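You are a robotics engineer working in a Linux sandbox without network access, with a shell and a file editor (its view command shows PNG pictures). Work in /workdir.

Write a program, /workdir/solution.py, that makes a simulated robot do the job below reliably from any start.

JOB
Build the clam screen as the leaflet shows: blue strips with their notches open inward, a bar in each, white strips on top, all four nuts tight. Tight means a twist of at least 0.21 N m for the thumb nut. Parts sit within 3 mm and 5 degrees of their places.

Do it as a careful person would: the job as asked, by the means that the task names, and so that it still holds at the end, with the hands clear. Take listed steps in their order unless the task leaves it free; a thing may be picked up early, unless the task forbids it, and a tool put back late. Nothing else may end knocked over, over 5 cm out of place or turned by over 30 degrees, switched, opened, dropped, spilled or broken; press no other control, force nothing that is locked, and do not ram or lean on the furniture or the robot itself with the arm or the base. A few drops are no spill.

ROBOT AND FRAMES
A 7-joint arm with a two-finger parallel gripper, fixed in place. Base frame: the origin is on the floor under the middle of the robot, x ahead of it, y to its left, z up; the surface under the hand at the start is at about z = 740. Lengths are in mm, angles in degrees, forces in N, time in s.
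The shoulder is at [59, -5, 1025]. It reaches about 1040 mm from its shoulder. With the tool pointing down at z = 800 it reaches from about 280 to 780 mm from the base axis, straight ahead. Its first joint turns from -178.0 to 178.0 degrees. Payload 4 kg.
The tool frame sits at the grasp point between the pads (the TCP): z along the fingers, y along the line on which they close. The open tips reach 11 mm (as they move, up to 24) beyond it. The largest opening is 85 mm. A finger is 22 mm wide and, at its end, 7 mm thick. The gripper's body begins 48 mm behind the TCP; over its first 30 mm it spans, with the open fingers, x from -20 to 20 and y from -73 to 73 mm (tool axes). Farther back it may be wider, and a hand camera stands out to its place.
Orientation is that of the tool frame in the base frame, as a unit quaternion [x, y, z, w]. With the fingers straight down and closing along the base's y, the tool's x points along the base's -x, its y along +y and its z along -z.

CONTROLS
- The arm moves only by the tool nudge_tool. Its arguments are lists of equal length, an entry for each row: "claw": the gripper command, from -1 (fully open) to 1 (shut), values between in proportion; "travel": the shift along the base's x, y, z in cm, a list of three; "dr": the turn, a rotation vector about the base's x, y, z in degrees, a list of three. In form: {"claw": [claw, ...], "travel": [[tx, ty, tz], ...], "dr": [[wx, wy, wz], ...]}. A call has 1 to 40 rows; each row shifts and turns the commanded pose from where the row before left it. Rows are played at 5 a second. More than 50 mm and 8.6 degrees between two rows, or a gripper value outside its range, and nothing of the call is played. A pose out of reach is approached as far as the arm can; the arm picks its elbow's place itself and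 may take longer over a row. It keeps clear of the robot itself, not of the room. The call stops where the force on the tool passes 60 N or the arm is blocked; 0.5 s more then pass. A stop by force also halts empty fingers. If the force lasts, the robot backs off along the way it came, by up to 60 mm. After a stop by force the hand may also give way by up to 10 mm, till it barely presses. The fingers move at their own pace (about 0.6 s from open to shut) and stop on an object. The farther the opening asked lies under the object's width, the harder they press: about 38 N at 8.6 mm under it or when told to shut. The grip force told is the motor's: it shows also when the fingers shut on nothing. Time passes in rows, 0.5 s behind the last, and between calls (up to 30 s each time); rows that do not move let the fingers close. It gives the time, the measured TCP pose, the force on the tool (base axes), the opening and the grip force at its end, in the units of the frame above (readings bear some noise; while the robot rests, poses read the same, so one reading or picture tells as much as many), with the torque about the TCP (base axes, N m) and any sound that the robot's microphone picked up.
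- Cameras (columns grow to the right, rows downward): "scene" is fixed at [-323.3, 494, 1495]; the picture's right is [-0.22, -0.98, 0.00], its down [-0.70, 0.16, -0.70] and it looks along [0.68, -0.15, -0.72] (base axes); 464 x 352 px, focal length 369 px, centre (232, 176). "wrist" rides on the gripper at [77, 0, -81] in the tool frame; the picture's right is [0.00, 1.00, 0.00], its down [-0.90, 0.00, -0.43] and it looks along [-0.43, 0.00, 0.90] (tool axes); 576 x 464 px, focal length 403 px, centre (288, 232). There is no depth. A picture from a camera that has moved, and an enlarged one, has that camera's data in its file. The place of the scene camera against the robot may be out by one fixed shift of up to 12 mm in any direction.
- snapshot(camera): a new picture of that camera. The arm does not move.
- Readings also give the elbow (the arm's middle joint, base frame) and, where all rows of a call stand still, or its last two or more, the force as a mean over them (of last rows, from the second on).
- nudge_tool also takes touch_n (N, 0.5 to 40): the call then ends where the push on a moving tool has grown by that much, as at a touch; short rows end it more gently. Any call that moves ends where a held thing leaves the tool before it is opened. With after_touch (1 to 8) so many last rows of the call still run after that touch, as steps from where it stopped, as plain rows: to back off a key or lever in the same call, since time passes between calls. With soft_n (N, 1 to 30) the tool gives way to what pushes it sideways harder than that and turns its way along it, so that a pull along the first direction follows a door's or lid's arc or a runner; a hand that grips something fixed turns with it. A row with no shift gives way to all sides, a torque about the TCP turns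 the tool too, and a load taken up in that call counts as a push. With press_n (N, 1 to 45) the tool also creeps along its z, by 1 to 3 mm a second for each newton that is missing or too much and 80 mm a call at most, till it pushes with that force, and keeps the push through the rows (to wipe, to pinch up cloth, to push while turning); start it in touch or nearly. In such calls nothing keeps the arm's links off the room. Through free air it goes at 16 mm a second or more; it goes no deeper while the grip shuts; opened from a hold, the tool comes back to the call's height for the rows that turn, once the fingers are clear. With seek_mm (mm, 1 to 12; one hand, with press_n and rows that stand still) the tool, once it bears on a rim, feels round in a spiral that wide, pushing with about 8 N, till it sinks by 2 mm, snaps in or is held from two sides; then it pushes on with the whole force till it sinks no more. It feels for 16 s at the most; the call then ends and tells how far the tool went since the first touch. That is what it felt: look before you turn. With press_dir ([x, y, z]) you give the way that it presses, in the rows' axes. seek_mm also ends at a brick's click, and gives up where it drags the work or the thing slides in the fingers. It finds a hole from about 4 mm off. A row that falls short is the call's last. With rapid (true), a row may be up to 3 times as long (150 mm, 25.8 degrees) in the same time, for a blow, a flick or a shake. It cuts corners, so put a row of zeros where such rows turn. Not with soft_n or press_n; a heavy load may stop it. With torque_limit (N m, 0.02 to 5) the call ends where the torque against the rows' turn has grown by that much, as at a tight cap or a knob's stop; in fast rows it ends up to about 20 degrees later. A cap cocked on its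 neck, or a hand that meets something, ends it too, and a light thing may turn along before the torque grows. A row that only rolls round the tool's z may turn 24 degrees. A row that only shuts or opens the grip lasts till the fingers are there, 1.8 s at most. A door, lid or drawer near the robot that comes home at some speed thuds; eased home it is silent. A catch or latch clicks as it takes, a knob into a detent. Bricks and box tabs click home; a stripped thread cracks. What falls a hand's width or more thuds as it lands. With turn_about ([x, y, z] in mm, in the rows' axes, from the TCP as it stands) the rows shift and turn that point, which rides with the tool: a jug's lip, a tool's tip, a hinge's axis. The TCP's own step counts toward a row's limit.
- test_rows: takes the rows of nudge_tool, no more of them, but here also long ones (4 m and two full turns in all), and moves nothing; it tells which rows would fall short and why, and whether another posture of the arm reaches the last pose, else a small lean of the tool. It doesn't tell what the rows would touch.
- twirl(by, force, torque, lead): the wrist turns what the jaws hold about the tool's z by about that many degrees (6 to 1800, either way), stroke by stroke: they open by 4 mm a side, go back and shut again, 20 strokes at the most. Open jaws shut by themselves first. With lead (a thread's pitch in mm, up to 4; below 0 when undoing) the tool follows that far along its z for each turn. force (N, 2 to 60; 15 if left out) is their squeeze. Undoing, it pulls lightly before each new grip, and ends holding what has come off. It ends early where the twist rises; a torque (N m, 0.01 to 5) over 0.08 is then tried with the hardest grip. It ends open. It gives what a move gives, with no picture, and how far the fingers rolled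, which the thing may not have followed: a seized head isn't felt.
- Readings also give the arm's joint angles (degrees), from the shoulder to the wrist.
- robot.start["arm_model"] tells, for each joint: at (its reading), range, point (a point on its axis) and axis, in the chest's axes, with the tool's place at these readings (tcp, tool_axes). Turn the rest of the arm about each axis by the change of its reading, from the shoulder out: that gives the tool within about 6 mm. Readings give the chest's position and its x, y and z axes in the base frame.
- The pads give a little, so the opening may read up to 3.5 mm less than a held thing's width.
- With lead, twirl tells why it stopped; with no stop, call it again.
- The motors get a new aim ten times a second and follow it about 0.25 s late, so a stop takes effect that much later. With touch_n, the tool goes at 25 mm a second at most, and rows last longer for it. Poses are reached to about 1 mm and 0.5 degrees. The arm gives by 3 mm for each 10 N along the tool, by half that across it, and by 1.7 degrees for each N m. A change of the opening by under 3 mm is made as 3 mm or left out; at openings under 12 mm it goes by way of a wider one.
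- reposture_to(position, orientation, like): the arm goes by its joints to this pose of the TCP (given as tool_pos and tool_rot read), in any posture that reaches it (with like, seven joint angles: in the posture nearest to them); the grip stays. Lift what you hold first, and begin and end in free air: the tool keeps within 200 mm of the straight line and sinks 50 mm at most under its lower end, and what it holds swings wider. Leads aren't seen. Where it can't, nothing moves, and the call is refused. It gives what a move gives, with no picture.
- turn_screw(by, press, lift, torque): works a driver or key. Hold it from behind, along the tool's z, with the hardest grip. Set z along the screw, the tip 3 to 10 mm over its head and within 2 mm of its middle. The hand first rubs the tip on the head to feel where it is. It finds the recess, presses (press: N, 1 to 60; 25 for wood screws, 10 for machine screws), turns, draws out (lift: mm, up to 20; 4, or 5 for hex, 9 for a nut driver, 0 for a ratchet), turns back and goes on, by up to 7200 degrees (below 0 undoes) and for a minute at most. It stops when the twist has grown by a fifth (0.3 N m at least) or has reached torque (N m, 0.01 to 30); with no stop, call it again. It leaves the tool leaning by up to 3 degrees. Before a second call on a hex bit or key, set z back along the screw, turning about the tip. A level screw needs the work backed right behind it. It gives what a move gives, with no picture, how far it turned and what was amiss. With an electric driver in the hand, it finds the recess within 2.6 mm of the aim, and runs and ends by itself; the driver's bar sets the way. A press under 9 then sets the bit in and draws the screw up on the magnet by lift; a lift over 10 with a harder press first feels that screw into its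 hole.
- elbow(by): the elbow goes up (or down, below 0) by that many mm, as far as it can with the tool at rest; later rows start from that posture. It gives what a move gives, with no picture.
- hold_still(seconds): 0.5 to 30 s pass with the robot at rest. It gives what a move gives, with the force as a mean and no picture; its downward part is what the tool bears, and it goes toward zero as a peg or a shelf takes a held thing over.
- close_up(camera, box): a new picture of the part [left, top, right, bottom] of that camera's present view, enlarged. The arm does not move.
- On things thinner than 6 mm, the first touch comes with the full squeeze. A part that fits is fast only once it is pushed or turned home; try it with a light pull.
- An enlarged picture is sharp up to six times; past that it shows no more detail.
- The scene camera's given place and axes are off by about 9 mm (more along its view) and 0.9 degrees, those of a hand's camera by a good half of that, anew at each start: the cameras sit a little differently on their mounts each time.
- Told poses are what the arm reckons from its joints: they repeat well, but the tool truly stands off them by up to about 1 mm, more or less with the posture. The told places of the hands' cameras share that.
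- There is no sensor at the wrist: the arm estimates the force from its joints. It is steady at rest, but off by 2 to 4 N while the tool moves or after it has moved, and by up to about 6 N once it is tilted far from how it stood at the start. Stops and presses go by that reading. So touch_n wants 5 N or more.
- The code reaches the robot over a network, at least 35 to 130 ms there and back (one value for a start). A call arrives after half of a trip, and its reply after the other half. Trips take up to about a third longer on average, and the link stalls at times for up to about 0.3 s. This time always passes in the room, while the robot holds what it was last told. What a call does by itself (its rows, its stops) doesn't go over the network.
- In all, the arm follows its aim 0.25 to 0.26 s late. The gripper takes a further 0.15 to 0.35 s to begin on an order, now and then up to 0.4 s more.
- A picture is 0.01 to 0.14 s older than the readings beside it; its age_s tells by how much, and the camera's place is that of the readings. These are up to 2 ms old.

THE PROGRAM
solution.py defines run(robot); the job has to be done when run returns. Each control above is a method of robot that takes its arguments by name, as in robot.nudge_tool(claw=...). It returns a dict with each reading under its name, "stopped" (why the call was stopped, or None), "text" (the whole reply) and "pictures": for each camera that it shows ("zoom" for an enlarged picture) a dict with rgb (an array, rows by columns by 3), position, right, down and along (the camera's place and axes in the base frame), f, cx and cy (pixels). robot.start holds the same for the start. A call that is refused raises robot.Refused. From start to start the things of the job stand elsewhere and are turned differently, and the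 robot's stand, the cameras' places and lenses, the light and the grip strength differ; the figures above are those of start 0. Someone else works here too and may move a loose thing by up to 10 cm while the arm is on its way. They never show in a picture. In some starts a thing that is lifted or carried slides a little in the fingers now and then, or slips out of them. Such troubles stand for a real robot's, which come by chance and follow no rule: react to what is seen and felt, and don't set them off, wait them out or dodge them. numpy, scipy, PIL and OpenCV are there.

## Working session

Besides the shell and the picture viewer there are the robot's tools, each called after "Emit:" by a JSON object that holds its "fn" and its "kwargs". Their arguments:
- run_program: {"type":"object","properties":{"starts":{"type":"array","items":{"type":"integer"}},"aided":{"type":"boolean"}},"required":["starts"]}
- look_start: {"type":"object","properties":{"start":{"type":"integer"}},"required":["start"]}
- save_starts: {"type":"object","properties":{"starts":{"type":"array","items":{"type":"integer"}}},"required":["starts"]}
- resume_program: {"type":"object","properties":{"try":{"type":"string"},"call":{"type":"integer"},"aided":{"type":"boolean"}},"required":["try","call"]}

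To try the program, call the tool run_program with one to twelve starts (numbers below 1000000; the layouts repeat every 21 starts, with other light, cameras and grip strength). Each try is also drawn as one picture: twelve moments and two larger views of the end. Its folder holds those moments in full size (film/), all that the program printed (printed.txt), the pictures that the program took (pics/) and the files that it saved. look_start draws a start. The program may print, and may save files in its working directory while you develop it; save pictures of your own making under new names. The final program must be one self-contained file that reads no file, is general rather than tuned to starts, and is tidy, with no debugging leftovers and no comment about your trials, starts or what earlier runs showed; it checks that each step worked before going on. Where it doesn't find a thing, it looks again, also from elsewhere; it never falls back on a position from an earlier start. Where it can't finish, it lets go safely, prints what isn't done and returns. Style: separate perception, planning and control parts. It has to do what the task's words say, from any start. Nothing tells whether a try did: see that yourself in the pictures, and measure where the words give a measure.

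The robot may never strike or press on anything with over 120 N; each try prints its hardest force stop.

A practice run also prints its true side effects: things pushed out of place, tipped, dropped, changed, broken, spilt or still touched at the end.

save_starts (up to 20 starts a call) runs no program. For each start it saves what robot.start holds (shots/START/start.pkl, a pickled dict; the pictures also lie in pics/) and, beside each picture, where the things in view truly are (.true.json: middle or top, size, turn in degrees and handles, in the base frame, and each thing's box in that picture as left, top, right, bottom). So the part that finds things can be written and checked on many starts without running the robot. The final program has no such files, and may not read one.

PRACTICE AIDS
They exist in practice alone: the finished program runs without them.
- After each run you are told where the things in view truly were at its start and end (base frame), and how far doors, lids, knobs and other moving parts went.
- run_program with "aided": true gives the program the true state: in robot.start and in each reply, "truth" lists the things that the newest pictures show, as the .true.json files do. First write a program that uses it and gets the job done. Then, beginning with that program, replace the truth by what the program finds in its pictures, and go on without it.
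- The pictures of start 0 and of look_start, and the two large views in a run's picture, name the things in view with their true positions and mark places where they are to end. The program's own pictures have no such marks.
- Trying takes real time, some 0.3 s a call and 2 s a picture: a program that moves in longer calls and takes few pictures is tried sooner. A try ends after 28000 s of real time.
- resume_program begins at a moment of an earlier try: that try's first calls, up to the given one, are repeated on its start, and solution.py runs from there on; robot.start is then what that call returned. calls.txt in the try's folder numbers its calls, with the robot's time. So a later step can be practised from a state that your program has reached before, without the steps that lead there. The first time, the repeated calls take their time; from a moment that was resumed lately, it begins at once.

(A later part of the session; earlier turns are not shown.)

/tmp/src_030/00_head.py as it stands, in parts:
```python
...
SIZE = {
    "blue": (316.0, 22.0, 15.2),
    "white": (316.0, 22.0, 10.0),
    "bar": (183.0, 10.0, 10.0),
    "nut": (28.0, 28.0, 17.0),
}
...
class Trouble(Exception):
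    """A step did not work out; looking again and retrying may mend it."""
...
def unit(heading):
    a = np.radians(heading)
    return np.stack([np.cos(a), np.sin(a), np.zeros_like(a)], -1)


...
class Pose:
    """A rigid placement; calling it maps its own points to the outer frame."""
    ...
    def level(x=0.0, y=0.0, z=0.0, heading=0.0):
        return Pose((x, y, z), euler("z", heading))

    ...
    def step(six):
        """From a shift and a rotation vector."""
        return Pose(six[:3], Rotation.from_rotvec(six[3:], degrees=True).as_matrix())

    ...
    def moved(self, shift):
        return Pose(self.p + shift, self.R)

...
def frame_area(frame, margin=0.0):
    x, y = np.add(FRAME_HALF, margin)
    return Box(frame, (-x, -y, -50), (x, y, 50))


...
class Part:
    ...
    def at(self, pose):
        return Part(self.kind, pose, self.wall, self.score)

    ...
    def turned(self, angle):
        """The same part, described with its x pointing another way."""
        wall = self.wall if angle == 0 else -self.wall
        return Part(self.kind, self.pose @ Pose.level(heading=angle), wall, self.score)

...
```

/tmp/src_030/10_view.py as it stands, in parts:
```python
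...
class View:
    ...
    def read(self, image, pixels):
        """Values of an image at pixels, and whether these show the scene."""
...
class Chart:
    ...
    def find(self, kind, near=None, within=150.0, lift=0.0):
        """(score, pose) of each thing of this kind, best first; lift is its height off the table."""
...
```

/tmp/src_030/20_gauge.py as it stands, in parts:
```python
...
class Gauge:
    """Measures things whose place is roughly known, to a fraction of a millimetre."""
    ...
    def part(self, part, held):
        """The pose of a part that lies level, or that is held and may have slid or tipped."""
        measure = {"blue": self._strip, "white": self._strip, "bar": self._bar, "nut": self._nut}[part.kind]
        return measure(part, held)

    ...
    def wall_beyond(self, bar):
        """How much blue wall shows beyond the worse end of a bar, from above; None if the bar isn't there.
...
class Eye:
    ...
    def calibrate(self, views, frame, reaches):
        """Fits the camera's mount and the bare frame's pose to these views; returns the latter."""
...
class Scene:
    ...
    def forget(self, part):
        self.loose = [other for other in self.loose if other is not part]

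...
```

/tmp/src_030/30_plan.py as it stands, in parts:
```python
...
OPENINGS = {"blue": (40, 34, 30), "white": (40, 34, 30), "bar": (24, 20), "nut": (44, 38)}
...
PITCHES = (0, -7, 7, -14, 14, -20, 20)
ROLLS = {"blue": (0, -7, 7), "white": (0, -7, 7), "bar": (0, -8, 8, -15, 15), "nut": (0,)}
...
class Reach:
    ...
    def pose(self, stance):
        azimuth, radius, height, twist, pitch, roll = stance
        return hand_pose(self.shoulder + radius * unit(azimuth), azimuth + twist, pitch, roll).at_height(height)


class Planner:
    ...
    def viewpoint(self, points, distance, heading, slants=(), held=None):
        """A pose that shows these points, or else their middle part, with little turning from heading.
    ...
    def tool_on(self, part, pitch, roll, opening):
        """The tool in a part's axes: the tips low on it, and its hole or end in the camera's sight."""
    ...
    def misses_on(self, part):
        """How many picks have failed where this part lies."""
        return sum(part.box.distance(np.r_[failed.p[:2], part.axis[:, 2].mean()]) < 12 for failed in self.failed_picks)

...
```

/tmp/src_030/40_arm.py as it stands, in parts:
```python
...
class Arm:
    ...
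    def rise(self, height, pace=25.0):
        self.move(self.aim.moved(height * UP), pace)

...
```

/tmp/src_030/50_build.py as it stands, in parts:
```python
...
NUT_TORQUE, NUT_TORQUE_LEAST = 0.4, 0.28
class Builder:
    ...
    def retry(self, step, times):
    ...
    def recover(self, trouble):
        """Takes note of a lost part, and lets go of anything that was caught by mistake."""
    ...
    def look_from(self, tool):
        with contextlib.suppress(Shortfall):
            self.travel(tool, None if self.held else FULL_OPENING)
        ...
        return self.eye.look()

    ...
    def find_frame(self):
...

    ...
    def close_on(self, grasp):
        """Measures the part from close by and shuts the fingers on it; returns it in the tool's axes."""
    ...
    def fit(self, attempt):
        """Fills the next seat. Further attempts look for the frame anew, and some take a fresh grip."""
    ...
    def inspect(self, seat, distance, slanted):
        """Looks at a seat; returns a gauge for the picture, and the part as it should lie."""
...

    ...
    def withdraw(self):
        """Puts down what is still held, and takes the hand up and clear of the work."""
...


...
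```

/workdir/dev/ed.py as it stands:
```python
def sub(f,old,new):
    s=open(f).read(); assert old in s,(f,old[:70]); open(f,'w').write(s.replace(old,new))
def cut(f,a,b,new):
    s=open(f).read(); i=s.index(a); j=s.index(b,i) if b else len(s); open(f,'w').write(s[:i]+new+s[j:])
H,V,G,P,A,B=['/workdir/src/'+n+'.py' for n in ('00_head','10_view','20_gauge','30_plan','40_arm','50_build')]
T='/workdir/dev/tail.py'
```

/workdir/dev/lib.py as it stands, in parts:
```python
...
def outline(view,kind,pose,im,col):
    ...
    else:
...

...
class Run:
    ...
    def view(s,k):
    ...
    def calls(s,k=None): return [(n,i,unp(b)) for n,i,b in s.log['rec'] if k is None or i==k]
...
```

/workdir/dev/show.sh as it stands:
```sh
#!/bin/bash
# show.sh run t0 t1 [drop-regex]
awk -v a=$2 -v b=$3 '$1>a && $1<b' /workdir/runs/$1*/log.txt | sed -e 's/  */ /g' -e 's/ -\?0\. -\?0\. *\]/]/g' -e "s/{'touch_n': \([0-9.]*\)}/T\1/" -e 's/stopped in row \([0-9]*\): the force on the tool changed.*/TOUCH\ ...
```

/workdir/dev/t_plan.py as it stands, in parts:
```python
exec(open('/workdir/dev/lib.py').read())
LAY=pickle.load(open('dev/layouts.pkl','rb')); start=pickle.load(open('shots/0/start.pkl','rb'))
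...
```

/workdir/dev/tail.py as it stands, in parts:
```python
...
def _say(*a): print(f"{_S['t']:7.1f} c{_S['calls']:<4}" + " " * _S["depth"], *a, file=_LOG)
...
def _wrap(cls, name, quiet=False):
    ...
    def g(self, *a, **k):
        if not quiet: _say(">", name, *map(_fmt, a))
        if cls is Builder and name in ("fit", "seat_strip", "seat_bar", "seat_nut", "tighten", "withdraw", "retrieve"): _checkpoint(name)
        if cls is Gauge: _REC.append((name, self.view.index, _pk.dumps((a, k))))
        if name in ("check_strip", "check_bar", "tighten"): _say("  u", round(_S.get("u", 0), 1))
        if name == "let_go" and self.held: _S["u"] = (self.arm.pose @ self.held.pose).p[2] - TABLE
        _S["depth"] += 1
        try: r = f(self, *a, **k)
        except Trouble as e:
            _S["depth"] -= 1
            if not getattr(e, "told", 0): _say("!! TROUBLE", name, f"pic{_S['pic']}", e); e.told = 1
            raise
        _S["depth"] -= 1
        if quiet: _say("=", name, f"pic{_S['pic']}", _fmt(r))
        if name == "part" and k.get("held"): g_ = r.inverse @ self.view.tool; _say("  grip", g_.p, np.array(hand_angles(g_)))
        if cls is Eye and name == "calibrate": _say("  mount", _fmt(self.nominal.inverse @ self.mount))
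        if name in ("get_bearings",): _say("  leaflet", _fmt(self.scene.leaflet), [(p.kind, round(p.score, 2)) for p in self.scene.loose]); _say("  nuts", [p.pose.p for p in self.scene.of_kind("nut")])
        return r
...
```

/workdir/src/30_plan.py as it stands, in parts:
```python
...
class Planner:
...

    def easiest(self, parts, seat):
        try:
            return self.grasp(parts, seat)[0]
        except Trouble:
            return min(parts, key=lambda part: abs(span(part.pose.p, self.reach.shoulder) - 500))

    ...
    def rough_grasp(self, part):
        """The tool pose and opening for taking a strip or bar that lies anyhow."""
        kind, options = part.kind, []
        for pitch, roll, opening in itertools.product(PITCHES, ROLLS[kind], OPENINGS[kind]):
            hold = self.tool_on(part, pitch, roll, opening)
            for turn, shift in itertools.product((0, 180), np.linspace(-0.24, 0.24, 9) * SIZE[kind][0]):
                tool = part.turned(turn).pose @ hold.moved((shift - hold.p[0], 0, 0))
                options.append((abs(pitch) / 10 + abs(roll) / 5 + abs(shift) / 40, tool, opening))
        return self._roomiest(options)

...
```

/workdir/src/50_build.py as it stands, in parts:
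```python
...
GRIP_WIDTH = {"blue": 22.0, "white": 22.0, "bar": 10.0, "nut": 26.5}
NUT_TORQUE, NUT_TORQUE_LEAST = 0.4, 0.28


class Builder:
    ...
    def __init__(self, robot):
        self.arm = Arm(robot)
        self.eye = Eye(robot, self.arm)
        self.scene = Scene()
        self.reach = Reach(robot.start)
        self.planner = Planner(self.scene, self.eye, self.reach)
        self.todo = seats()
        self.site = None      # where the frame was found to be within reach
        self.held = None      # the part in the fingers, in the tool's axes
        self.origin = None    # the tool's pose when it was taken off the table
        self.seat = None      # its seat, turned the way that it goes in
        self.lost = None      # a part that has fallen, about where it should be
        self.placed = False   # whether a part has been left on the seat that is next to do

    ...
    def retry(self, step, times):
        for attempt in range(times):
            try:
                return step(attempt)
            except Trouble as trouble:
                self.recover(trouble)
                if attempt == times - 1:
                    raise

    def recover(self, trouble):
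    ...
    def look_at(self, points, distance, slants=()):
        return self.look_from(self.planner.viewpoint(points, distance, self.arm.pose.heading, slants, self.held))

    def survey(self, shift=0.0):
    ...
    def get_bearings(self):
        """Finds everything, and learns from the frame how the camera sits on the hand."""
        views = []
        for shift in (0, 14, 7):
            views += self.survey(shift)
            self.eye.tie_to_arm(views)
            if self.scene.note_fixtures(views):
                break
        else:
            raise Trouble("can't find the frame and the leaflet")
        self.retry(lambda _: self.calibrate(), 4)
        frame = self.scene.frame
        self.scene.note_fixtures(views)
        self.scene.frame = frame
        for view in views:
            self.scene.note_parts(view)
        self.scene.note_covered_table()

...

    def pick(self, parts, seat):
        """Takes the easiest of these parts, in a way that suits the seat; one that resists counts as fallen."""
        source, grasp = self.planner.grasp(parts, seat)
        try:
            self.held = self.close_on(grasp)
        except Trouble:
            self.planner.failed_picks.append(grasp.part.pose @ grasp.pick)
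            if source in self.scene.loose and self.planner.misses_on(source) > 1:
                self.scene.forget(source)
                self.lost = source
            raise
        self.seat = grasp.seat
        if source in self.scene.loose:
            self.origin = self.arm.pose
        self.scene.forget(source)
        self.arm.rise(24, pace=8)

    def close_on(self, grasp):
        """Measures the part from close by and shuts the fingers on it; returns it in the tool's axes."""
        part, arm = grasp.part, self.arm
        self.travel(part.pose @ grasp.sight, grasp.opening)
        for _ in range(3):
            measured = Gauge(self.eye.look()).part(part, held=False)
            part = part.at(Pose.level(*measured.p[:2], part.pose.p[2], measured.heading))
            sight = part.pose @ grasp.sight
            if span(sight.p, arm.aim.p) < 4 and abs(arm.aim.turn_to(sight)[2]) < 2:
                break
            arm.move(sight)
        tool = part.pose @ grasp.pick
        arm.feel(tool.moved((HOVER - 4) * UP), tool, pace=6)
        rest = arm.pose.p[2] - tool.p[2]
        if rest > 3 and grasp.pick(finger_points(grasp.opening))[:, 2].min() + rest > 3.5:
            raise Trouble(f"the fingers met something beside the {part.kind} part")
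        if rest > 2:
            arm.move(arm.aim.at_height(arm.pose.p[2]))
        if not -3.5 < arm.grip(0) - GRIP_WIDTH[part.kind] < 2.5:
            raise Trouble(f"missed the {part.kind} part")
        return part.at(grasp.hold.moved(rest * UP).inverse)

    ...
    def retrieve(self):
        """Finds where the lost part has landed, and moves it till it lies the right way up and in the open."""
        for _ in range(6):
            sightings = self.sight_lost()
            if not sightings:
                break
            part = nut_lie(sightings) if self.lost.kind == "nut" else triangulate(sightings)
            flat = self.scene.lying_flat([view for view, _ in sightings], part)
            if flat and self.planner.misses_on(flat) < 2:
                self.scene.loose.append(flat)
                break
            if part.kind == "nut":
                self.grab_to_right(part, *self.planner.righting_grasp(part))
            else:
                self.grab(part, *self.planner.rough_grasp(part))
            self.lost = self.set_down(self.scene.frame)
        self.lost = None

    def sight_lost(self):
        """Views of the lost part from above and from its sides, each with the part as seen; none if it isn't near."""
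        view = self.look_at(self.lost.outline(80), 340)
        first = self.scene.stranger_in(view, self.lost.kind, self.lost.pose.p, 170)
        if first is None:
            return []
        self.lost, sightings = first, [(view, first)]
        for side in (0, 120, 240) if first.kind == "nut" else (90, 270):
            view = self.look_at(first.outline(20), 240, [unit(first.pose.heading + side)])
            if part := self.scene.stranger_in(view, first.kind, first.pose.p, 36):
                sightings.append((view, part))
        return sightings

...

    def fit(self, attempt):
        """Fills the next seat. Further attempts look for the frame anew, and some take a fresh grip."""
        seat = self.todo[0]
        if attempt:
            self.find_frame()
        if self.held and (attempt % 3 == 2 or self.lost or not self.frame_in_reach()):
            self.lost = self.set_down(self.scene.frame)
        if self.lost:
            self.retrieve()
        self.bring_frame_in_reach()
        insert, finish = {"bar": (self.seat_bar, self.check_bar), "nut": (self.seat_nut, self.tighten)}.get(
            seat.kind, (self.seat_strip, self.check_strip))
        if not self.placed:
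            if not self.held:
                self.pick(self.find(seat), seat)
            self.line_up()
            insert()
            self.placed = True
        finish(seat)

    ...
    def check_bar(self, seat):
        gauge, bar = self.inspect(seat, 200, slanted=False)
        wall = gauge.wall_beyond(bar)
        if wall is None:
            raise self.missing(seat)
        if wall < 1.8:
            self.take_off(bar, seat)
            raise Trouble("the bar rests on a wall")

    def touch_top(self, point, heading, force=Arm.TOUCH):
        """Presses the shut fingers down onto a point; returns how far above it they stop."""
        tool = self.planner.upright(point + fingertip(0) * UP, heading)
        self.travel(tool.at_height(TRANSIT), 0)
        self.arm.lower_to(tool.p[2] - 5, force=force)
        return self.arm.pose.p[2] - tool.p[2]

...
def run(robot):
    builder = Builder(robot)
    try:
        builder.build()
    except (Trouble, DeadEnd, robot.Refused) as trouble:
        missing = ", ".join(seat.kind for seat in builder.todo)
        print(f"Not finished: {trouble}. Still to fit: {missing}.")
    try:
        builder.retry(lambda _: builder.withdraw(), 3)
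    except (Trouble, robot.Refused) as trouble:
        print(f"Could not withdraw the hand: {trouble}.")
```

Emit:
{"fn": "run_program", "kwargs": {"starts": [325,348,371,393,415,437,459,481]}}

```text
start 325: the program ran to its end; ended at 1366 s after 352 calls; force stops 0; side effects: none; picture: runs/030_start325/film.png
truly, at the start (base frame, mm): screen frame middle [389.0, 370.0, 769.0], turned -47.0 degrees; steel bar middle [83.0, 682.0, 750.0], turned -23.0 degrees; steel bar middle [109.0, 668.0, 750.0], turned -23.0 degrees; steel bar middle [137.0, 657.0, 750.0], turned -23.0 degrees; steel bar middle [166.0, 648.0, 750.0], turned -23.0 degrees; steel bar middle [194.0, 637.0, 750.0], turned -23.0 degrees; steel bar middle [220.0, 622.0, 750.0], turned -23.0 degrees; steel bar middle [247.0, 608.0, 750.0], turned -23.0 degrees; steel bar middle [275.0, 597.0, 750.0], turned -23.0 degrees; notched strip middle [499.0, 195.0, 748.0], turned 47.0 degrees; clamp strip middle [572.0, 97.0, 745.0], turned 38.0 degrees; notched strip middle [509.0, 133.0, 748.0], turned 47.0 degrees; clamp strip middle [725.0, 31.0, 745.0], turned 57.0 degrees; thumb nut middle [212.0, 329.0, 748.0], turned -146.0 degrees; thumb nut middle [151.0, 440.0, 748.0], turned 177.0 degrees; thumb nut middle [349.0, 206.0, 748.0], turned 77.0 degrees
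truly, at the end (base frame, mm): screen frame middle [387.0, 372.0, 769.0], turned -47.0 degrees; steel bar middle [311.0, 450.0, 770.0], turned -47.0 degrees; steel bar middle [354.0, 405.0, 770.0], turned -47.0 degrees; steel bar middle [333.0, 428.0, 770.0], turned -47.0 degrees; steel bar middle [396.0, 360.0, 770.0], turned -47.0 degrees; steel bar middle [375.0, 383.0, 770.0], turned -47.0 degrees; steel bar middle [418.0, 337.0, 770.0], turned -47.0 degrees; steel bar middle [440.0, 315.0, 770.0], turned -47.0 degrees; steel bar middle [460.0, 293.0, 770.0], turned -47.0 degrees; notched strip middle [449.0, 430.0, 768.0], turned -47.0 degrees; clamp strip middle [325.0, 313.0, 780.0], turned 133.0 degrees; notched strip middle [324.0, 313.0, 768.0], turned 133.0 degrees; clamp strip middle [447.0, 430.0, 780.0], turned -47.0 degrees; thumb nut middle [423.0, 209.0, 794.0], turned -180.0 degrees; thumb nut middle [226.0, 417.0, 794.0], turned 145.0 degrees; thumb nut middle [547.0, 326.0, 794.0], turned 75.0 degrees
troubles: 0

start 348: the program ran to its end; ended at 1390 s after 350 calls; force stops 0; side effects: none; picture: runs/030_start348/film.png
truly, at the start (base frame, mm): screen frame middle [426.0, 282.0, 769.0], turned -40.0 degrees; steel bar middle [147.0, 625.0, 750.0], turned -77.0 degrees; steel bar middle [151.0, 595.0, 750.0], turned -77.0 degrees; steel bar middle [159.0, 566.0, 750.0], turned -77.0 degrees; steel bar middle [169.0, 538.0, 750.0], turned -77.0 degrees; steel bar middle [177.0, 509.0, 750.0], turned -77.0 degrees; steel bar middle [181.0, 479.0, 750.0], turned -77.0 degrees; steel bar middle [186.0, 449.0, 750.0], turned -77.0 degrees; steel bar middle [194.0, 421.0, 750.0], turned -77.0 degrees; notched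 strip middle [657.0, 171.0, 748.0], turned 46.0 degrees; clamp strip middle [684.0, 73.0, 745.0], turned -126.0 degrees; notched strip middle [778.0, -79.0, 748.0], turned 51.0 degrees; clamp strip middle [713.0, 9.0, 745.0], turned 46.0 degrees; thumb nut middle [183.0, 274.0, 748.0], turned 11.0 degrees; thumb nut middle [515.0, 39.0, 748.0], turned 166.0 degrees; thumb nut middle [263.0, 202.0, 748.0], turned 149.0 degrees
truly, at the end (base frame, mm): screen frame middle [426.0, 282.0, 769.0], turned -39.0 degrees; steel bar middle [341.0, 350.0, 770.0], turned -40.0 degrees; steel bar middle [365.0, 331.0, 770.0], turned -40.0 degrees; steel bar middle [389.0, 311.0, 770.0], turned -40.0 degrees; steel bar middle [509.0, 213.0, 770.0], turned -40.0 degrees; steel bar middle [437.0, 271.0, 770.0], turned -40.0 degrees; steel bar middle [414.0, 292.0, 770.0], turned -40.0 degrees; steel bar middle [461.0, 252.0, 770.0], turned -40.0 degrees; steel bar middle [485.0, 233.0, 770.0], turned -40.0 degrees; notched strip middle [480.0, 348.0, 768.0], turned -39.0 degrees; clamp strip middle [372.0, 216.0, 780.0], turned 141.0 degrees; notched strip middle [371.0, 216.0, 768.0], turned 141.0 degrees; clamp strip middle [480.0, 348.0, 780.0], turned 141.0 degrees; thumb nut middle [261.0, 307.0, 794.0], turned -169.0 degrees; thumb nut middle [369.0, 438.0, 794.0], turned 145.0 degrees; thumb nut middle [482.0, 126.0, 794.0], turned -60.0 degrees
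troubles: 1

start 371: the program ran to its end; ended at 1362 s after 349 calls; force stops 0; side effects: none; picture: runs/030_start371/film.png
truly, at the start (base frame, mm): screen frame middle [298.0, 434.0, 769.0], turned -45.0 degrees; steel bar middle [6.0, 731.0, 750.0], turned -36.0 degrees; steel bar middle [29.0, 711.0, 750.0], turned -36.0 degrees; steel bar middle [54.0, 694.0, 750.0], turned -36.0 degrees; steel bar middle [80.0, 679.0, 750.0], turned -36.0 degrees; steel bar middle [105.0, 662.0, 750.0], turned -36.0 degrees; steel bar middle [127.0, 642.0, 750.0], turned -36.0 degrees; steel bar middle [150.0, 622.0, 750.0], turned -36.0 degrees; steel bar middle [175.0, 606.0, 750.0], turned -36.0 degrees; notched strip middle [475.0, 256.0, 748.0], turned 51.0 degrees; clamp strip middle [587.0, 186.0, 745.0], turned 42.0 degrees; notched strip middle [515.0, 183.0, 748.0], turned 45.0 degrees; clamp strip middle [763.0, 142.0, 745.0], turned -113.0 degrees; thumb nut middle [-7.0, 570.0, 748.0], turned 137.0 degrees; thumb nut middle [86.0, 441.0, 748.0], turned -61.0 degrees; thumb nut middle [219.0, 312.0, 748.0], turned -162.0 degrees
truly, at the end (base frame, mm): screen frame middle [298.0, 435.0, 769.0], turned -45.0 degrees; steel bar middle [221.0, 511.0, 770.0], turned -44.0 degrees; steel bar middle [243.0, 488.0, 770.0], turned -44.0 degrees; steel bar middle [266.0, 467.0, 770.0], turned -44.0 degrees; steel bar middle [287.0, 444.0, 770.0], turned -44.0 degrees; steel bar middle [309.0, 424.0, 770.0], turned -44.0 degrees; steel bar middle [331.0, 401.0, 770.0], turned -45.0 degrees; steel bar middle [353.0, 380.0, 770.0], turned -44.0 degrees; steel bar middle [376.0, 358.0, 770.0], turned -45.0 degrees; notched strip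 middle [359.0, 496.0, 768.0], turned -45.0 degrees; clamp strip middle [239.0, 375.0, 780.0], turned 135.0 degrees; notched strip middle [239.0, 373.0, 768.0], turned 135.0 degrees; clamp strip middle [358.0, 496.0, 780.0], turned 136.0 degrees; thumb nut middle [460.0, 395.0, 794.0], turned 66.0 degrees; thumb nut middle [137.0, 475.0, 794.0], turned -104.0 degrees; thumb nut middle [341.0, 274.0, 794.0], turned 165.0 degrees
troubles: 0

start 393: the program ran to its end; ended at 1407 s after 350 calls; force stops 0; side effects: none; picture: runs/030_start393/film.png
truly, at the start (base frame, mm): screen frame middle [452.0, 359.0, 769.0], turned -46.0 degrees; steel bar middle [235.0, 764.0, 750.0], turned -50.0 degrees; steel bar middle [252.0, 739.0, 750.0], turned -50.0 degrees; steel bar middle [272.0, 716.0, 750.0], turned -50.0 degrees; steel bar middle [294.0, 696.0, 750.0], turned -50.0 degrees; steel bar middle [313.0, 673.0, 750.0], turned -50.0 degrees; steel bar middle [330.0, 648.0, 750.0], turned -50.0 degrees; steel bar middle [347.0, 623.0, 750.0], turned -50.0 degrees; steel bar middle [368.0, 601.0, 750.0], turned -50.0 degrees; notched strip middle [614.0, 212.0, 748.0], turned 43.0 degrees; clamp strip middle [641.0, 99.0, 745.0], turned 47.0 degrees; notched strip middle [624.0, 154.0, 748.0], turned 43.0 degrees; clamp strip middle [751.0, 44.0, 745.0], turned -157.0 degrees; thumb nut middle [284.0, 330.0, 748.0], turned 95.0 degrees; thumb nut middle [242.0, 458.0, 748.0], turned 173.0 degrees; thumb nut middle [219.0, 355.0, 748.0], turned -56.0 degrees
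truly, at the end (base frame, mm): screen frame middle [451.0, 358.0, 769.0], turned -46.0 degrees; steel bar middle [375.0, 436.0, 770.0], turned 134.0 degrees; steel bar middle [397.0, 414.0, 770.0], turned 134.0 degrees; steel bar middle [420.0, 393.0, 770.0], turned -46.0 degrees; steel bar middle [440.0, 368.0, 770.0], turned 134.0 degrees; steel bar middle [462.0, 346.0, 770.0], turned -46.0 degrees; steel bar middle [483.0, 324.0, 770.0], turned -46.0 degrees; steel bar middle [505.0, 302.0, 770.0], turned -46.0 degrees; steel bar middle [526.0, 279.0, 770.0], turned -46.0 degrees; notched strip middle [389.0, 299.0, 768.0], turned 134.0 degrees; clamp strip middle [388.0, 299.0, 780.0], turned -46.0 degrees; notched strip middle [513.0, 417.0, 768.0], turned -46.0 degrees; clamp strip middle [512.0, 417.0, 780.0], turned 134.0 degrees; thumb nut middle [611.0, 314.0, 794.0], turned 47.0 degrees; thumb nut middle [290.0, 403.0, 794.0], turned 137.0 degrees; thumb nut middle [413.0, 520.0, 794.0], turned -135.0 degrees
troubles: 2

start 415: the program ran to its end; ended at 1345 s after 333 calls; force stops 0; side effects: none; picture: runs/030_start415/film.png
truly, at the start (base frame, mm): screen frame middle [380.0, 414.0, 769.0], turned -44.0 degrees; steel bar middle [62.0, 738.0, 750.0], turned -50.0 degrees; steel bar middle [79.0, 713.0, 750.0], turned -50.0 degrees; steel bar middle [100.0, 691.0, 750.0], turned -50.0 degrees; steel bar middle [122.0, 670.0, 750.0], turned -50.0 degrees; steel bar middle [142.0, 648.0, 750.0], turned -50.0 degrees; steel bar middle [159.0, 623.0, 750.0], turned -50.0 degrees; steel bar middle [177.0, 599.0, 750.0], turned -50.0 degrees; steel bar middle [197.0, 577.0, 750.0], turned -50.0 degrees; notched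 strip middle [475.0, 222.0, 748.0], turned 46.0 degrees; clamp strip middle [617.0, 207.0, 745.0], turned 44.0 degrees; notched strip middle [536.0, 189.0, 748.0], turned 44.0 degrees; clamp strip middle [651.0, 47.0, 745.0], turned 75.0 degrees; thumb nut middle [192.0, 361.0, 748.0], turned -97.0 degrees; thumb nut middle [243.0, 298.0, 748.0], turned -42.0 degrees; thumb nut middle [42.0, 442.0, 748.0], turned -120.0 degrees
truly, at the end (base frame, mm): screen frame middle [379.0, 414.0, 769.0], turned -44.0 degrees; steel bar middle [302.0, 490.0, 770.0], turned -44.0 degrees; steel bar middle [323.0, 466.0, 770.0], turned -44.0 degrees; steel bar middle [346.0, 445.0, 770.0], turned 136.0 degrees; steel bar middle [368.0, 424.0, 770.0], turned -44.0 degrees; steel bar middle [390.0, 402.0, 770.0], turned -44.0 degrees; steel bar middle [413.0, 381.0, 770.0], turned -44.0 degrees; steel bar middle [435.0, 360.0, 770.0], turned -44.0 degrees; steel bar middle [458.0, 339.0, 770.0], turned -44.0 degrees; notched strip middle [439.0, 476.0, 768.0], turned -44.0 degrees; clamp strip middle [438.0, 475.0, 780.0], turned 136.0 degrees; notched strip middle [320.0, 352.0, 768.0], turned 136.0 degrees; clamp strip middle [321.0, 353.0, 780.0], turned 136.0 degrees; thumb nut middle [424.0, 253.0, 794.0], turned -130.0 degrees; thumb nut middle [542.0, 376.0, 794.0], turned -75.0 degrees; thumb nut middle [217.0, 451.0, 794.0], turned -154.0 degrees
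troubles: 1

start 437: the program ran to its end; ended at 1422 s after 349 calls; force stops 0; side effects: none; picture: runs/030_start437/film.png
truly, at the start (base frame, mm): screen frame middle [540.0, 457.0, 769.0], turned -33.0 degrees; steel bar middle [193.0, 728.0, 750.0], turned -33.0 degrees; steel bar middle [216.0, 709.0, 750.0], turned -33.0 degrees; steel bar middle [242.0, 693.0, 750.0], turned -33.0 degrees; steel bar middle [269.0, 680.0, 750.0], turned -33.0 degrees; steel bar middle [294.0, 664.0, 750.0], turned -33.0 degrees; steel bar middle [318.0, 645.0, 750.0], turned -33.0 degrees; steel bar middle [342.0, 626.0, 750.0], turned -33.0 degrees; steel bar middle [368.0, 611.0, 750.0], turned -33.0 degrees; notched strip middle [640.0, 249.0, 748.0], turned 47.0 degrees; clamp strip middle [745.0, 181.0, 745.0], turned 45.0 degrees; notched strip middle [696.0, 217.0, 748.0], turned 51.0 degrees; clamp strip middle [805.0, 58.0, 745.0], turned -163.0 degrees; thumb nut middle [249.0, 511.0, 748.0], turned 52.0 degrees; thumb nut middle [333.0, 372.0, 748.0], turned 10.0 degrees; thumb nut middle [188.0, 533.0, 748.0], turned 21.0 degrees
truly, at the end (base frame, mm): screen frame middle [502.0, 410.0, 769.0], turned -47.0 degrees; steel bar middle [429.0, 490.0, 770.0], turned -47.0 degrees; steel bar middle [450.0, 467.0, 770.0], turned -47.0 degrees; steel bar middle [470.0, 444.0, 770.0], turned -47.0 degrees; steel bar middle [533.0, 376.0, 770.0], turned -47.0 degrees; steel bar middle [554.0, 353.0, 770.0], turned -47.0 degrees; steel bar middle [492.0, 421.0, 770.0], turned -47.0 degrees; steel bar middle [576.0, 330.0, 770.0], turned -47.0 degrees; steel bar middle [512.0, 399.0, 770.0], turned -47.0 degrees; notched strip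 middle [439.0, 352.0, 768.0], turned 133.0 degrees; clamp strip middle [439.0, 352.0, 780.0], turned 133.0 degrees; notched strip middle [565.0, 468.0, 768.0], turned -47.0 degrees; clamp strip middle [563.0, 468.0, 780.0], turned 133.0 degrees; thumb nut middle [661.0, 363.0, 794.0], turned 0.0 degrees; thumb nut middle [467.0, 573.0, 794.0], turned -89.0 degrees; thumb nut middle [342.0, 457.0, 794.0], turned -15.0 degrees
troubles: 0

start 459: the program ran to its end; ended at 1491 s after 383 calls; force stops 0; side effects: none; picture: runs/030_start459/film.png
truly, at the start (base frame, mm): screen frame middle [492.0, 95.0, 769.0], turned -94.0 degrees; steel bar middle [654.0, 516.0, 750.0], turned -103.0 degrees; steel bar middle [645.0, 487.0, 750.0], turned -103.0 degrees; steel bar middle [639.0, 457.0, 750.0], turned -103.0 degrees; steel bar middle [636.0, 427.0, 750.0], turned -103.0 degrees; steel bar middle [631.0, 398.0, 750.0], turned -103.0 degrees; steel bar middle [621.0, 369.0, 750.0], turned -103.0 degrees; steel bar middle [612.0, 340.0, 750.0], turned -103.0 degrees; steel bar middle [607.0, 311.0, 750.0], turned -103.0 degrees; notched strip middle [471.0, -124.0, 748.0], turned 2.0 degrees; clamp strip middle [585.0, -276.0, 745.0], turned -6.0 degrees; notched strip middle [554.0, -176.0, 748.0], turned 2.0 degrees; clamp strip middle [653.0, -390.0, 745.0], turned -158.0 degrees; thumb nut middle [454.0, 345.0, 748.0], turned -13.0 degrees; thumb nut middle [337.0, 101.0, 748.0], turned -58.0 degrees; thumb nut middle [313.0, 157.0, 748.0], turned -127.0 degrees
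truly, at the end (base frame, mm): screen frame middle [490.0, 95.0, 769.0], turned -93.0 degrees; steel bar middle [496.0, 202.0, 770.0], turned -93.0 degrees; steel bar middle [494.0, 172.0, 770.0], turned 87.0 degrees; steel bar middle [492.0, 141.0, 770.0], turned 87.0 degrees; steel bar middle [490.0, 110.0, 770.0], turned 87.0 degrees; steel bar middle [488.0, 78.0, 770.0], turned 87.0 degrees; steel bar middle [486.0, 17.0, 770.0], turned -93.0 degrees; steel bar middle [487.0, 48.0, 770.0], turned -93.0 degrees; steel bar middle [484.0, -14.0, 770.0], turned -93.0 degrees; notched strip middle [405.0, 99.0, 768.0], turned 87.0 degrees; clamp strip middle [405.0, 99.0, 780.0], turned 87.0 degrees; notched strip middle [576.0, 89.0, 768.0], turned -93.0 degrees; clamp strip middle [575.0, 89.0, 780.0], turned 86.0 degrees; thumb nut middle [414.0, 242.0, 794.0], turned -34.0 degrees; thumb nut middle [397.0, -43.0, 794.0], turned -112.0 degrees; thumb nut middle [566.0, -53.0, 794.0], turned 179.0 degrees
troubles: 1

start 481: the program ran to its end; ended at 1363 s after 357 calls; force stops 0; side effects: none; picture: runs/030_start481/film.png
truly, at the start (base frame, mm): screen frame middle [374.0, 489.0, 769.0], turned -135.0 degrees; steel bar middle [95.0, 765.0, 750.0], turned -34.0 degrees; steel bar middle [118.0, 746.0, 750.0], turned -34.0 degrees; steel bar middle [143.0, 730.0, 750.0], turned -34.0 degrees; steel bar middle [170.0, 716.0, 750.0], turned -34.0 degrees; steel bar middle [195.0, 699.0, 750.0], turned -34.0 degrees; steel bar middle [218.0, 680.0, 750.0], turned -34.0 degrees; steel bar middle [242.0, 661.0, 750.0], turned -34.0 degrees; steel bar middle [267.0, 645.0, 750.0], turned -34.0 degrees; notched strip middle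 [547.0, 215.0, 748.0], turned 45.0 degrees; clamp strip middle [628.0, 155.0, 745.0], turned 40.0 degrees; notched strip middle [591.0, 194.0, 748.0], turned 44.0 degrees; clamp strip middle [763.0, 92.0, 745.0], turned 11.0 degrees; thumb nut middle [493.0, 312.0, 748.0], turned 141.0 degrees; thumb nut middle [309.0, 231.0, 748.0], turned 70.0 degrees; thumb nut middle [435.0, 182.0, 748.0], turned 75.0 degrees
truly, at the end (base frame, mm): screen frame middle [352.0, 459.0, 769.0], turned -136.0 degrees; steel bar middle [386.0, 492.0, 770.0], turned 44.0 degrees; steel bar middle [363.0, 470.0, 770.0], turned 44.0 degrees; steel bar middle [342.0, 448.0, 770.0], turned 44.0 degrees; steel bar middle [319.0, 427.0, 770.0], turned 44.0 degrees; steel bar middle [297.0, 405.0, 770.0], turned 45.0 degrees; steel bar middle [275.0, 383.0, 770.0], turned 44.0 degrees; notched strip middle [412.0, 398.0, 768.0], turned -136.0 degrees; clamp strip middle [292.0, 519.0, 780.0], turned 44.0 degrees; notched strip middle [293.0, 520.0, 768.0], turned 44.0 degrees; clamp strip middle [411.0, 398.0, 780.0], turned 44.0 degrees; thumb nut middle [514.0, 498.0, 794.0], turned 126.0 degrees; thumb nut middle [190.0, 419.0, 794.0], turned 99.0 degrees; thumb nut middle [309.0, 298.0, 794.0], turned -151.0 degrees; leaflet middle [644.0, 621.0, 873.0], turned -45.0 degrees
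troubles: 1
```

```bash
cd /workdir; dev/sum.sh 030 | cut -c1-420; python3 dev/t_nuts.py 030
```

```text
== 030_start325
S O(50) u20.6 L1.78 O(50) u20.0 L0.65 u25.4 W3.75 u24.8 W4.00 u25.5 W3.50 u25.0 W3.50 u25.3 W3.50 u25.4 W3.75 u25.2 W3.75 u25.8 W3.25 O(49) O(41) u36.1 L1.75 O(48) O(39) u35.5 L1.09 u52.3 t930 t720 t502! u51.0 t920 t900 t373! u51.2 t950 t720 t514! u51.4 t910 t720 t516! 
== 030_start348
S 
   96.4 c41 !! TROUBLE part pic19 the blue strip's hole is not in sight
O(50) u19.0 L1.30 O(49) O(39) u19.9 L0.70 u25.2 W4.25 u25.1 W4.75 u26.0 W3.75 u25.2 W3.25 u25.3 W4.50 u26.5 W4.25 u25.1 W4.25 u25.6 W3.75 O(49) O(39) u35.0 L1.23 O(49) u35.5 L1.83 u51.2 t940 t720 t514! u51.4 t910 t710 t552! u51.0 t940 t720 t515! u51.1 t920 t890 t360! 
== 030_start371
S O(51) u19.6 L0.73 O(49) O(40) u19.4 L0.74 u25.1 W4.00 u25.2 W3.75 u25.0 W4.00 u24.7 W4.00 u25.0 W3.50 u25.2 W4.50 u25.9 W3.75 u27.2 W3.75 O(49) u35.0 L1.29 O(35) O(49) O(38) O(38) O(38) O(38) u36.3 L1.51 u50.7 t871 t930 t366! u50.7 t910 t900 t372! u51.2 t940 t900 t321! u50.9 t910 t890 t373! 
== 030_start393
S O(50) u19.4 L0.94 O(49) u19.3 L1.33 u25.2 W4.25 u25.4 W4.25 u24.5 W4.25 u25.9 W4.50 u24.8 W3.50 J(28) u27.5 W3.00 
   370.6 c186 !! TROUBLE part pic56 the bar's edges don't fit
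u25.3 W4.50 u26.2 W3.25 O(50) O(36) u35.4 L1.59 O(50) u35.8 L2.72 top0.80 top0.70 u51.5 t910 t900 t361! u49.4 t910 t900 t463! 
   950.9 c301 !! TROUBLE part pic86 no nut where it should be
J(57) u50.4 t920 t720 t516! u51.2 t890 t720 t553! 
== 030_start415
S O(50) u18.9 L0.30 O(50) u18.8 L0.20 u25.6 W4.25 u26.0 W4.25 u24.9 W4.00 u25.1 W3.50 u25.0 W4.00 u25.3 W4.00 u25.0 W3.75 J(27) u27.1 W3.00 
   397.2 c206 !! TROUBLE part pic63 no white strip where it should be
O(49) O(35) u35.9 L1.67 O(49) u35.5 L0.84 u51.4 t920 t900 t360! u50.9 t910 t720 t515! u50.9 t940 t900 t335! u51.0 t910 t900 t373! 
== 030_start437
S DRAW O(50) u19.6 L1.69 O(50) O(33) u20.2 L0.63 u25.2 W4.25 u24.7 W4.00 u25.4 W4.50 u25.7 W4.50 u24.8 W4.25 u24.9 W4.00 u25.9 W4.00 u26.0 W3.00 O(49) O(40) u34.4 L1.97 O(49) u35.0 L2.15 top0.70 top0.70 u51.2 t940 t890 t335! J(56) u49.4 t890 t900 t372! u51.2 t900 t900 t372! u51.3 t870 t900 t412! 
== 030_start459
S O(49) O(35) u20.1 L2.62 top0.30 top0.40 O(50) u19.2 L2.06 top0.00 top0.50 u25.5 W4.25 u26.3 W4.25 u24.6 W3.50 u24.6 W3.25 u25.5 W3.25 u25.3 W3.75 u25.7 W3.25 
   460.7 c216 !! TROUBLE line_up pic60 the part slipped out of the fingers
SETDOWN u25.2 W4.00 O(47) u34.4 L0.27 O(49) u34.4 L1.57 u51.5 t930 t900 t360! u51.3 t920 t900 t336! u50.7 t950 t900 t322! u51.1 t910 t900 t372! 
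== 030_start481
S DRAW O(49) u19.9 L0.49 O(49) u18.8 L2.60 top0.60 top0.20 u25.3 W4.50 u25.0 W4.00 u25.7 W4.25 u25.5 W4.00 u26.6 W4.00 u25.3 W4.00 u25.1 W4.00 u26.2 W4.00 O(49) u35.1 L0.78 O(49) O(40) u34.7 L0.84 
   498.5 c264 !! TROUBLE part pic78 no nut where it should be
u51.5 t890 t900 t373! u51.1 t930 t720 t541! u51.4 t920 t900 t372! u50.9 t980 t900 t309! 
030_325 -0.2/-0.3 -0.2/-0.0 -0.2/-0.1 -0.3/0.1 | (-0.6,-0.2 p-0 n5 - -0.3,0.1) (1.6,-0.3 p-7 n1 - 0.2,-0.1) (1.7,-0.3 p-7 n2 - 0.4,0.1) (1.5,-0.2 p-7 n5 - 0.1,-0.2)
030_348 -0.2/0.2 -0.3/0.3 -0.2/0.0 -0.2/-0.1 | (-0.5,-0.2 p-0 n1 - -0.2,0.2) (1.7,-0.2 p-7 n1 - 0.1,-0.0) (1.8,-0.2 p-7 n1 - 0.1,-0.1) (2.2,-0.2 p-7 n3 - 0.1,0.1)
030_371 0.1/-0.0 0.1/0.1 0.2/0.1 0.1/-0.1 | (0.1,0.2 p-0 n1 - -0.7,0.2) (-0.0,0.1 p-0 n1 - 0.1,-0.2) (1.9,0.2 p-7 n2 - -0.4,0.0) (2.4,-0.0 p-7 n5 - -0.1,-0.0)
030_393 0.4/0.1 0.4/0.1 0.4/0.0 0.4/-0.2 | (0.2,0.2 p-0 n1 - 0.3,0.0) (-0.4,0.4 p-0 n1 - 0.2,0.2) (1.7,0.3 p-7 n1 S -5.3,-0.4) (0.0,0.4 p-0 n1 - 0.1,0.3)
030_415 0.1/-0.2 0.1/0.2 0.1/-0.2 0.1/0.2 | (0.1,0.1 p-0 n1 - 0.4,0.4) (2.1,0.1 p-7 n1 - 0.3,-0.4) (2.3,0.1 p-7 n2 - -0.2,0.1) (2.4,0.1 p-7 n1 - 0.0,0.7)
030_437 0.5/-0.3 0.6/0.0 0.5/-0.1 0.5/-0.1 | (0.4,0.5 p-0 n1 - -0.4,-0.0) (-1.4,0.5 p7 n1 S -0.0,0.6) (0.0,0.5 p-0 n2 - -0.2,-0.1) (-2.2,0.5 p7 n1 - 0.3,0.9)
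030_459 0.0/0.2 -0.0/0.1 0.1/0.2 0.1/-0.2 | (-0.1,0.1 p-0 n3 - 0.2,0.1) (1.1,0.2 p-7 n1 - 0.6,-0.8) (2.0,0.0 p-7 n2 - -0.1,-0.1) (2.4,0.3 p-14 n1 - 0.0,0.1)
030_481 -0.0/0.1 0.1/-0.2 0.0/0.2 0.1/0.1 | (-1.9,0.2 p7 n1 - -0.1,0.1) (0.5,0.0 p-0 n5 - -0.3,-0.0) (0.3,0.0 p-0 n5 - 0.2,-0.3) (1.8,-0.0 p-7 n2 - -0.1,0.1)
```

View /workdir/runs/030_start481/film.png

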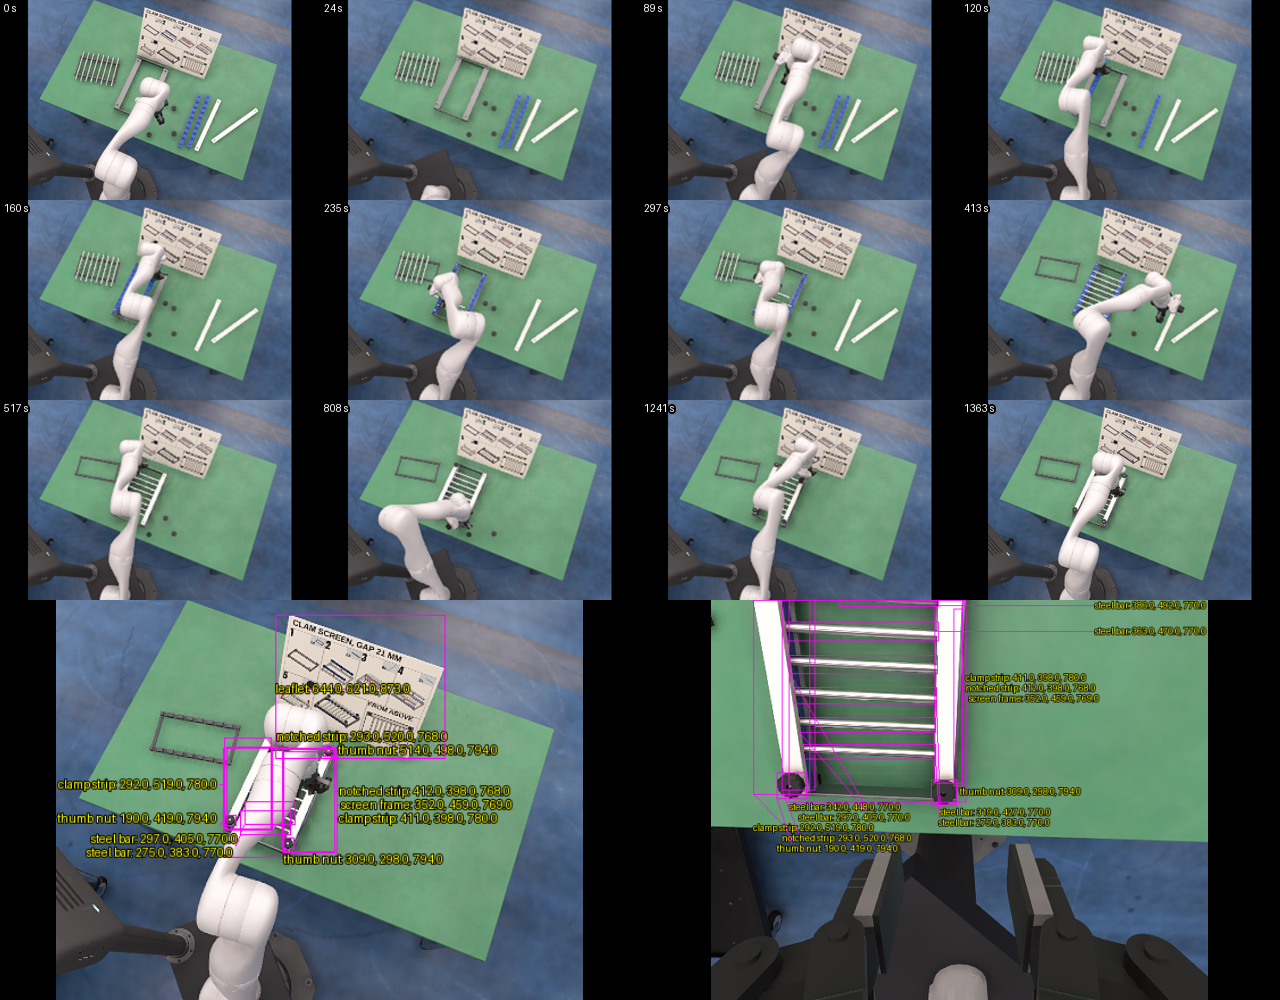

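```bash
cd /workdir && dev/show.sh 030_start393 364 372 | tail -5; python3 - <<'E'
exec(open('dev/ed.py').read())
# parts that can't be taken where they lie
sub(P,'''    def easiest(self, parts, seat):''','''    def can_take(self, part, seat):
        """Whether a part can be taken for this seat as it lies, and hasn't been missed there twice."""
        with contextlib.suppress(Trouble):
            return self.misses_on(part) < 2 and bool(self.grasp([part], seat))
        return False

    def easiest(self, parts, seat):''')
cut(B,'    def pick(self, parts','    def close_on','''    def fetch(self, seat):
        """Finds and takes a part for this seat; one that can't be taken as it lies counts as fallen."""
        parts = self.find(seat)
        handy = [part for part in parts if self.planner.can_take(part, seat)]
        if not handy:
            self.lost = min(parts, key=self.planner.misses_on)
            self.scene.forget(self.lost)
            raise Trouble(f"the {seat.kind} part lies awkwardly")
        self.pick(handy, seat)

    def pick(self, parts, seat):
        """Takes the easiest of these parts, in a way that suits the seat."""
        source, grasp = self.planner.grasp(parts, seat)
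        try:
            self.held = self.close_on(grasp)
        except Trouble:
            self.planner.failed_picks.append(grasp.part.pose @ grasp.pick)
            raise
        self.seat = grasp.seat
        if source in self.scene.loose:
            self.origin = self.arm.pose
        self.scene.forget(source)
        self.arm.rise(24, pace=8)

''')
sub(B,'self.pick(self.find(seat), seat)','self.fetch(seat)')
sub(B,'if flat and self.planner.misses_on(flat) < 2:','if flat and self.planner.can_take(flat, self.todo[0] if flat.kind == self.todo[0].kind else None):')
sub(P,'''        for pitch, roll, opening in itertools.product(PITCHES, ROLLS[kind], OPENINGS[kind]):
            hold = self.tool_on(part, pitch, roll, opening)
            for turn, shift in itertools.product((0, 180), np.linspace(-0.24, 0.24, 9) * SIZE[kind][0]):
                tool = part.turned(turn).pose @ hold.moved((shift - hold.p[0], 0, 0))
                options.append((abs(pitch) / 10 + abs(roll) / 5 + abs(shift) / 40, tool, opening))
''','''        for pitch, roll, opening in itertools.product(PITCHES + (-32, 32), ROLLS[kind], OPENINGS[kind]):
            hold = self.tool_on(part, pitch, roll, opening)
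            for turn, shift in itertools.product((0, 180), np.linspace(-0.42, 0.42, 13) * SIZE[kind][0]):
                tool = part.turned(turn).pose @ hold.moved((shift - hold.p[0], 0, 0))
                options.append((abs(pitch) / 10 + abs(roll) / 5 + (shift / 60) ** 2, tool, opening))
''')
# other viewpoints on later attempts
sub(B,'''        self.placed = False   # whether''','''        self.attempt = 0      # how often the present step has failed
        self.shaken = False   # whether something has fallen on the frame since its bars were checked
        self.placed = False   # whether''')
sub(B,'''        for attempt in range(times):
            try:
                return step(attempt)
            except Trouble as trouble:
                self.recover(trouble)
                if attempt == times - 1:
                    raise
''','''        for self.attempt in range(times):
            try:
                return step()
            except Trouble as trouble:
                self.recover(trouble)
                if self.attempt == times - 1:
                    raise
''')
sub(B,'''        return self.look_from(self.planner.viewpoint(points, distance, self.arm.pose.heading, slants, self.held))
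''','''        """A view of these points; from another place each time that the step is tried again."""
        heading, distance = self.arm.pose.heading + 25 * self.attempt, distance * (1 + 0.06 * (self.attempt % 3))
        return self.look_from(self.planner.viewpoint(points, distance, heading, slants, self.held))
''')
sub(B,'self.retry(lambda _: self.calibrate(), 4)','self.retry(self.calibrate, 6)')
sub(B,'builder.retry(lambda _: builder.withdraw(), 3)','builder.retry(builder.withdraw, 3)')
sub(B,'def fit(self, attempt):','def fit(self):')
sub(B,'''        if attempt:
            self.find_frame()
        if self.held and (attempt % 3 == 2''','''        if self.attempt:
            self.find_frame()
        if self.held and (self.attempt % 3 == 2''')
sub(B,'''            if not self.held:
                self.fetch(seat)
''','''            if not self.held:
                if self.shaken and seat.kind == "white":
                    self.review_bars()
                self.fetch(seat)
''')
sub(B,'''        self.lost, sightings = first, [(view, first)]
''','''        self.lost, sightings = first, [(view, first)]
        self.shaken |= frame_area(self.scene.frame).distance(first.outline()) < 20
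''')
sub(B,'''    def touch_top(self''','''    def review_bars(self):
        """Checks the bars again while they lie open; one that has been knocked out becomes the next to do."""
        fitted = self.scene.fitted
        for seat in [seat for seat in fitted if seat.kind == "bar" and fitted[-1].kind == "bar"]:
            gauge, bar = self.inspect(seat, 200, slanted=False)
            if (gauge.wall_beyond(bar) or 0) < WALL_SHOWN:
                fitted.remove(seat)
                self.todo.insert(0, seat)
                self.placed = True
                raise Trouble("a bar has left its notches")
        self.shaken = False

    def touch_top(self''')
sub(B,'if wall < 1.8:','if wall < WALL_SHOWN:')
sub(B,'NUT_TORQUE, NUT_TORQUE_LEAST = 0.4, 0.28\n','NUT_TORQUE, NUT_TORQUE_LEAST = 0.4, 0.28\nWALL_SHOWN = 1.8  # how much of the blue wall a seated bar leaves in sight, at the least\n')
sub(T,'''if not quiet: _say(">", name, *map(_fmt, a))''','''if not quiet: _say(">", name, *map(_fmt, a), self.attempt if name == "fit" else "")''')
E
cat > dev/t_fuzz.py <<'E'
exec(open('/workdir/dev/lib.py').read())
import collections,traceback,warnings
rng=np.random.default_rng(0); out=collections.Counter()
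for run in sys.argv[1:]:
    R=Run(run)
    for name,i,(a,k) in R.calls():
        if not hasattr(Gauge,name): continue
        v=R.view(i)
        for scale in (15,40,120,400,-1):
            ang=rng.uniform(0,360); d=Pose.level(*(abs(scale)*unit(ang))[:2],0,rng.normal()*5); x=a[0]
            if scale<0: v=copy.copy(v); v.__dict__.pop('tones',0); v.__dict__.pop('classes',0); v.rgb=v.rgb*0+rng.uniform(0,255,3).astype(np.float32)
            x=x.at(x.pose@d) if isinstance(x,Part) else x@d
            with warnings.catch_warnings(record=True) as w:
                warnings.simplefilter('always')
                try: r=getattr(Gauge(v),name)(x,*a[1:],**k); res='none' if r is None else 'ok'
                except Trouble: res='trouble'
                except Exception as e: res='CRASH '+traceback.format_exc().split('\n')[-4].strip()[:80]+repr(e)[:60]
                if w: res+=' WARN '+str(w[0].message)[:30]+str(w[0].lineno)
            out[(name,getattr(x,'kind',''),scale if res=='ok' else '',res)]+=1
for k,v in sorted(out.items(),key=str): print(k,v)
E
python3 dev/t_fuzz.py 030_start393 030_start459 | grep -v "'trouble')\|'none')"
```

```text
 364.3 . nudge 5 [236.9, 726.4, 790.2] F [-0.1, 0.0, -0.2] w 10.1 
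 364.3 > line_up
 370.6 . nudge 29 [427.8, 444.6, 830.0] F [0.8, -0.7, -2.3] w 10.1 
 370.6 !! TROUBLE part pic56 the bar's edges don't fit
('frame', '', 15, 'ok') 9
('frame', '', 40, 'ok') 2
('part', 'bar', 15, 'ok') 13
('part', 'bar', 40, 'ok') 4
('part', 'blue', 15, 'ok') 5
('part', 'nut', 15, 'ok') 17
('part', 'nut', 40, 'ok') 3
('part', 'white', 15, 'ok') 4
('strip_lift', 'blue', 120, 'ok') 1
('strip_lift', 'blue', 15, 'ok') 4
('strip_lift', 'blue', 40, 'ok') 1
('strip_lift', 'white', 120, 'ok') 2
('strip_lift', 'white', 15, 'ok') 3
('strip_lift', 'white', 40, 'ok') 1
('wall_beyond', 'bar', -1, 'ok') 3
('wall_beyond', 'bar', 15, 'ok') 2
('wall_beyond', 'bar', 40, 'ok') 3
('wall_beyond', 'bar', 400, 'ok') 6
('wall_side', '', 120, 'ok') 4
('wall_side', '', 15, 'ok') 5
('wall_side', '', 40, 'ok') 5
```

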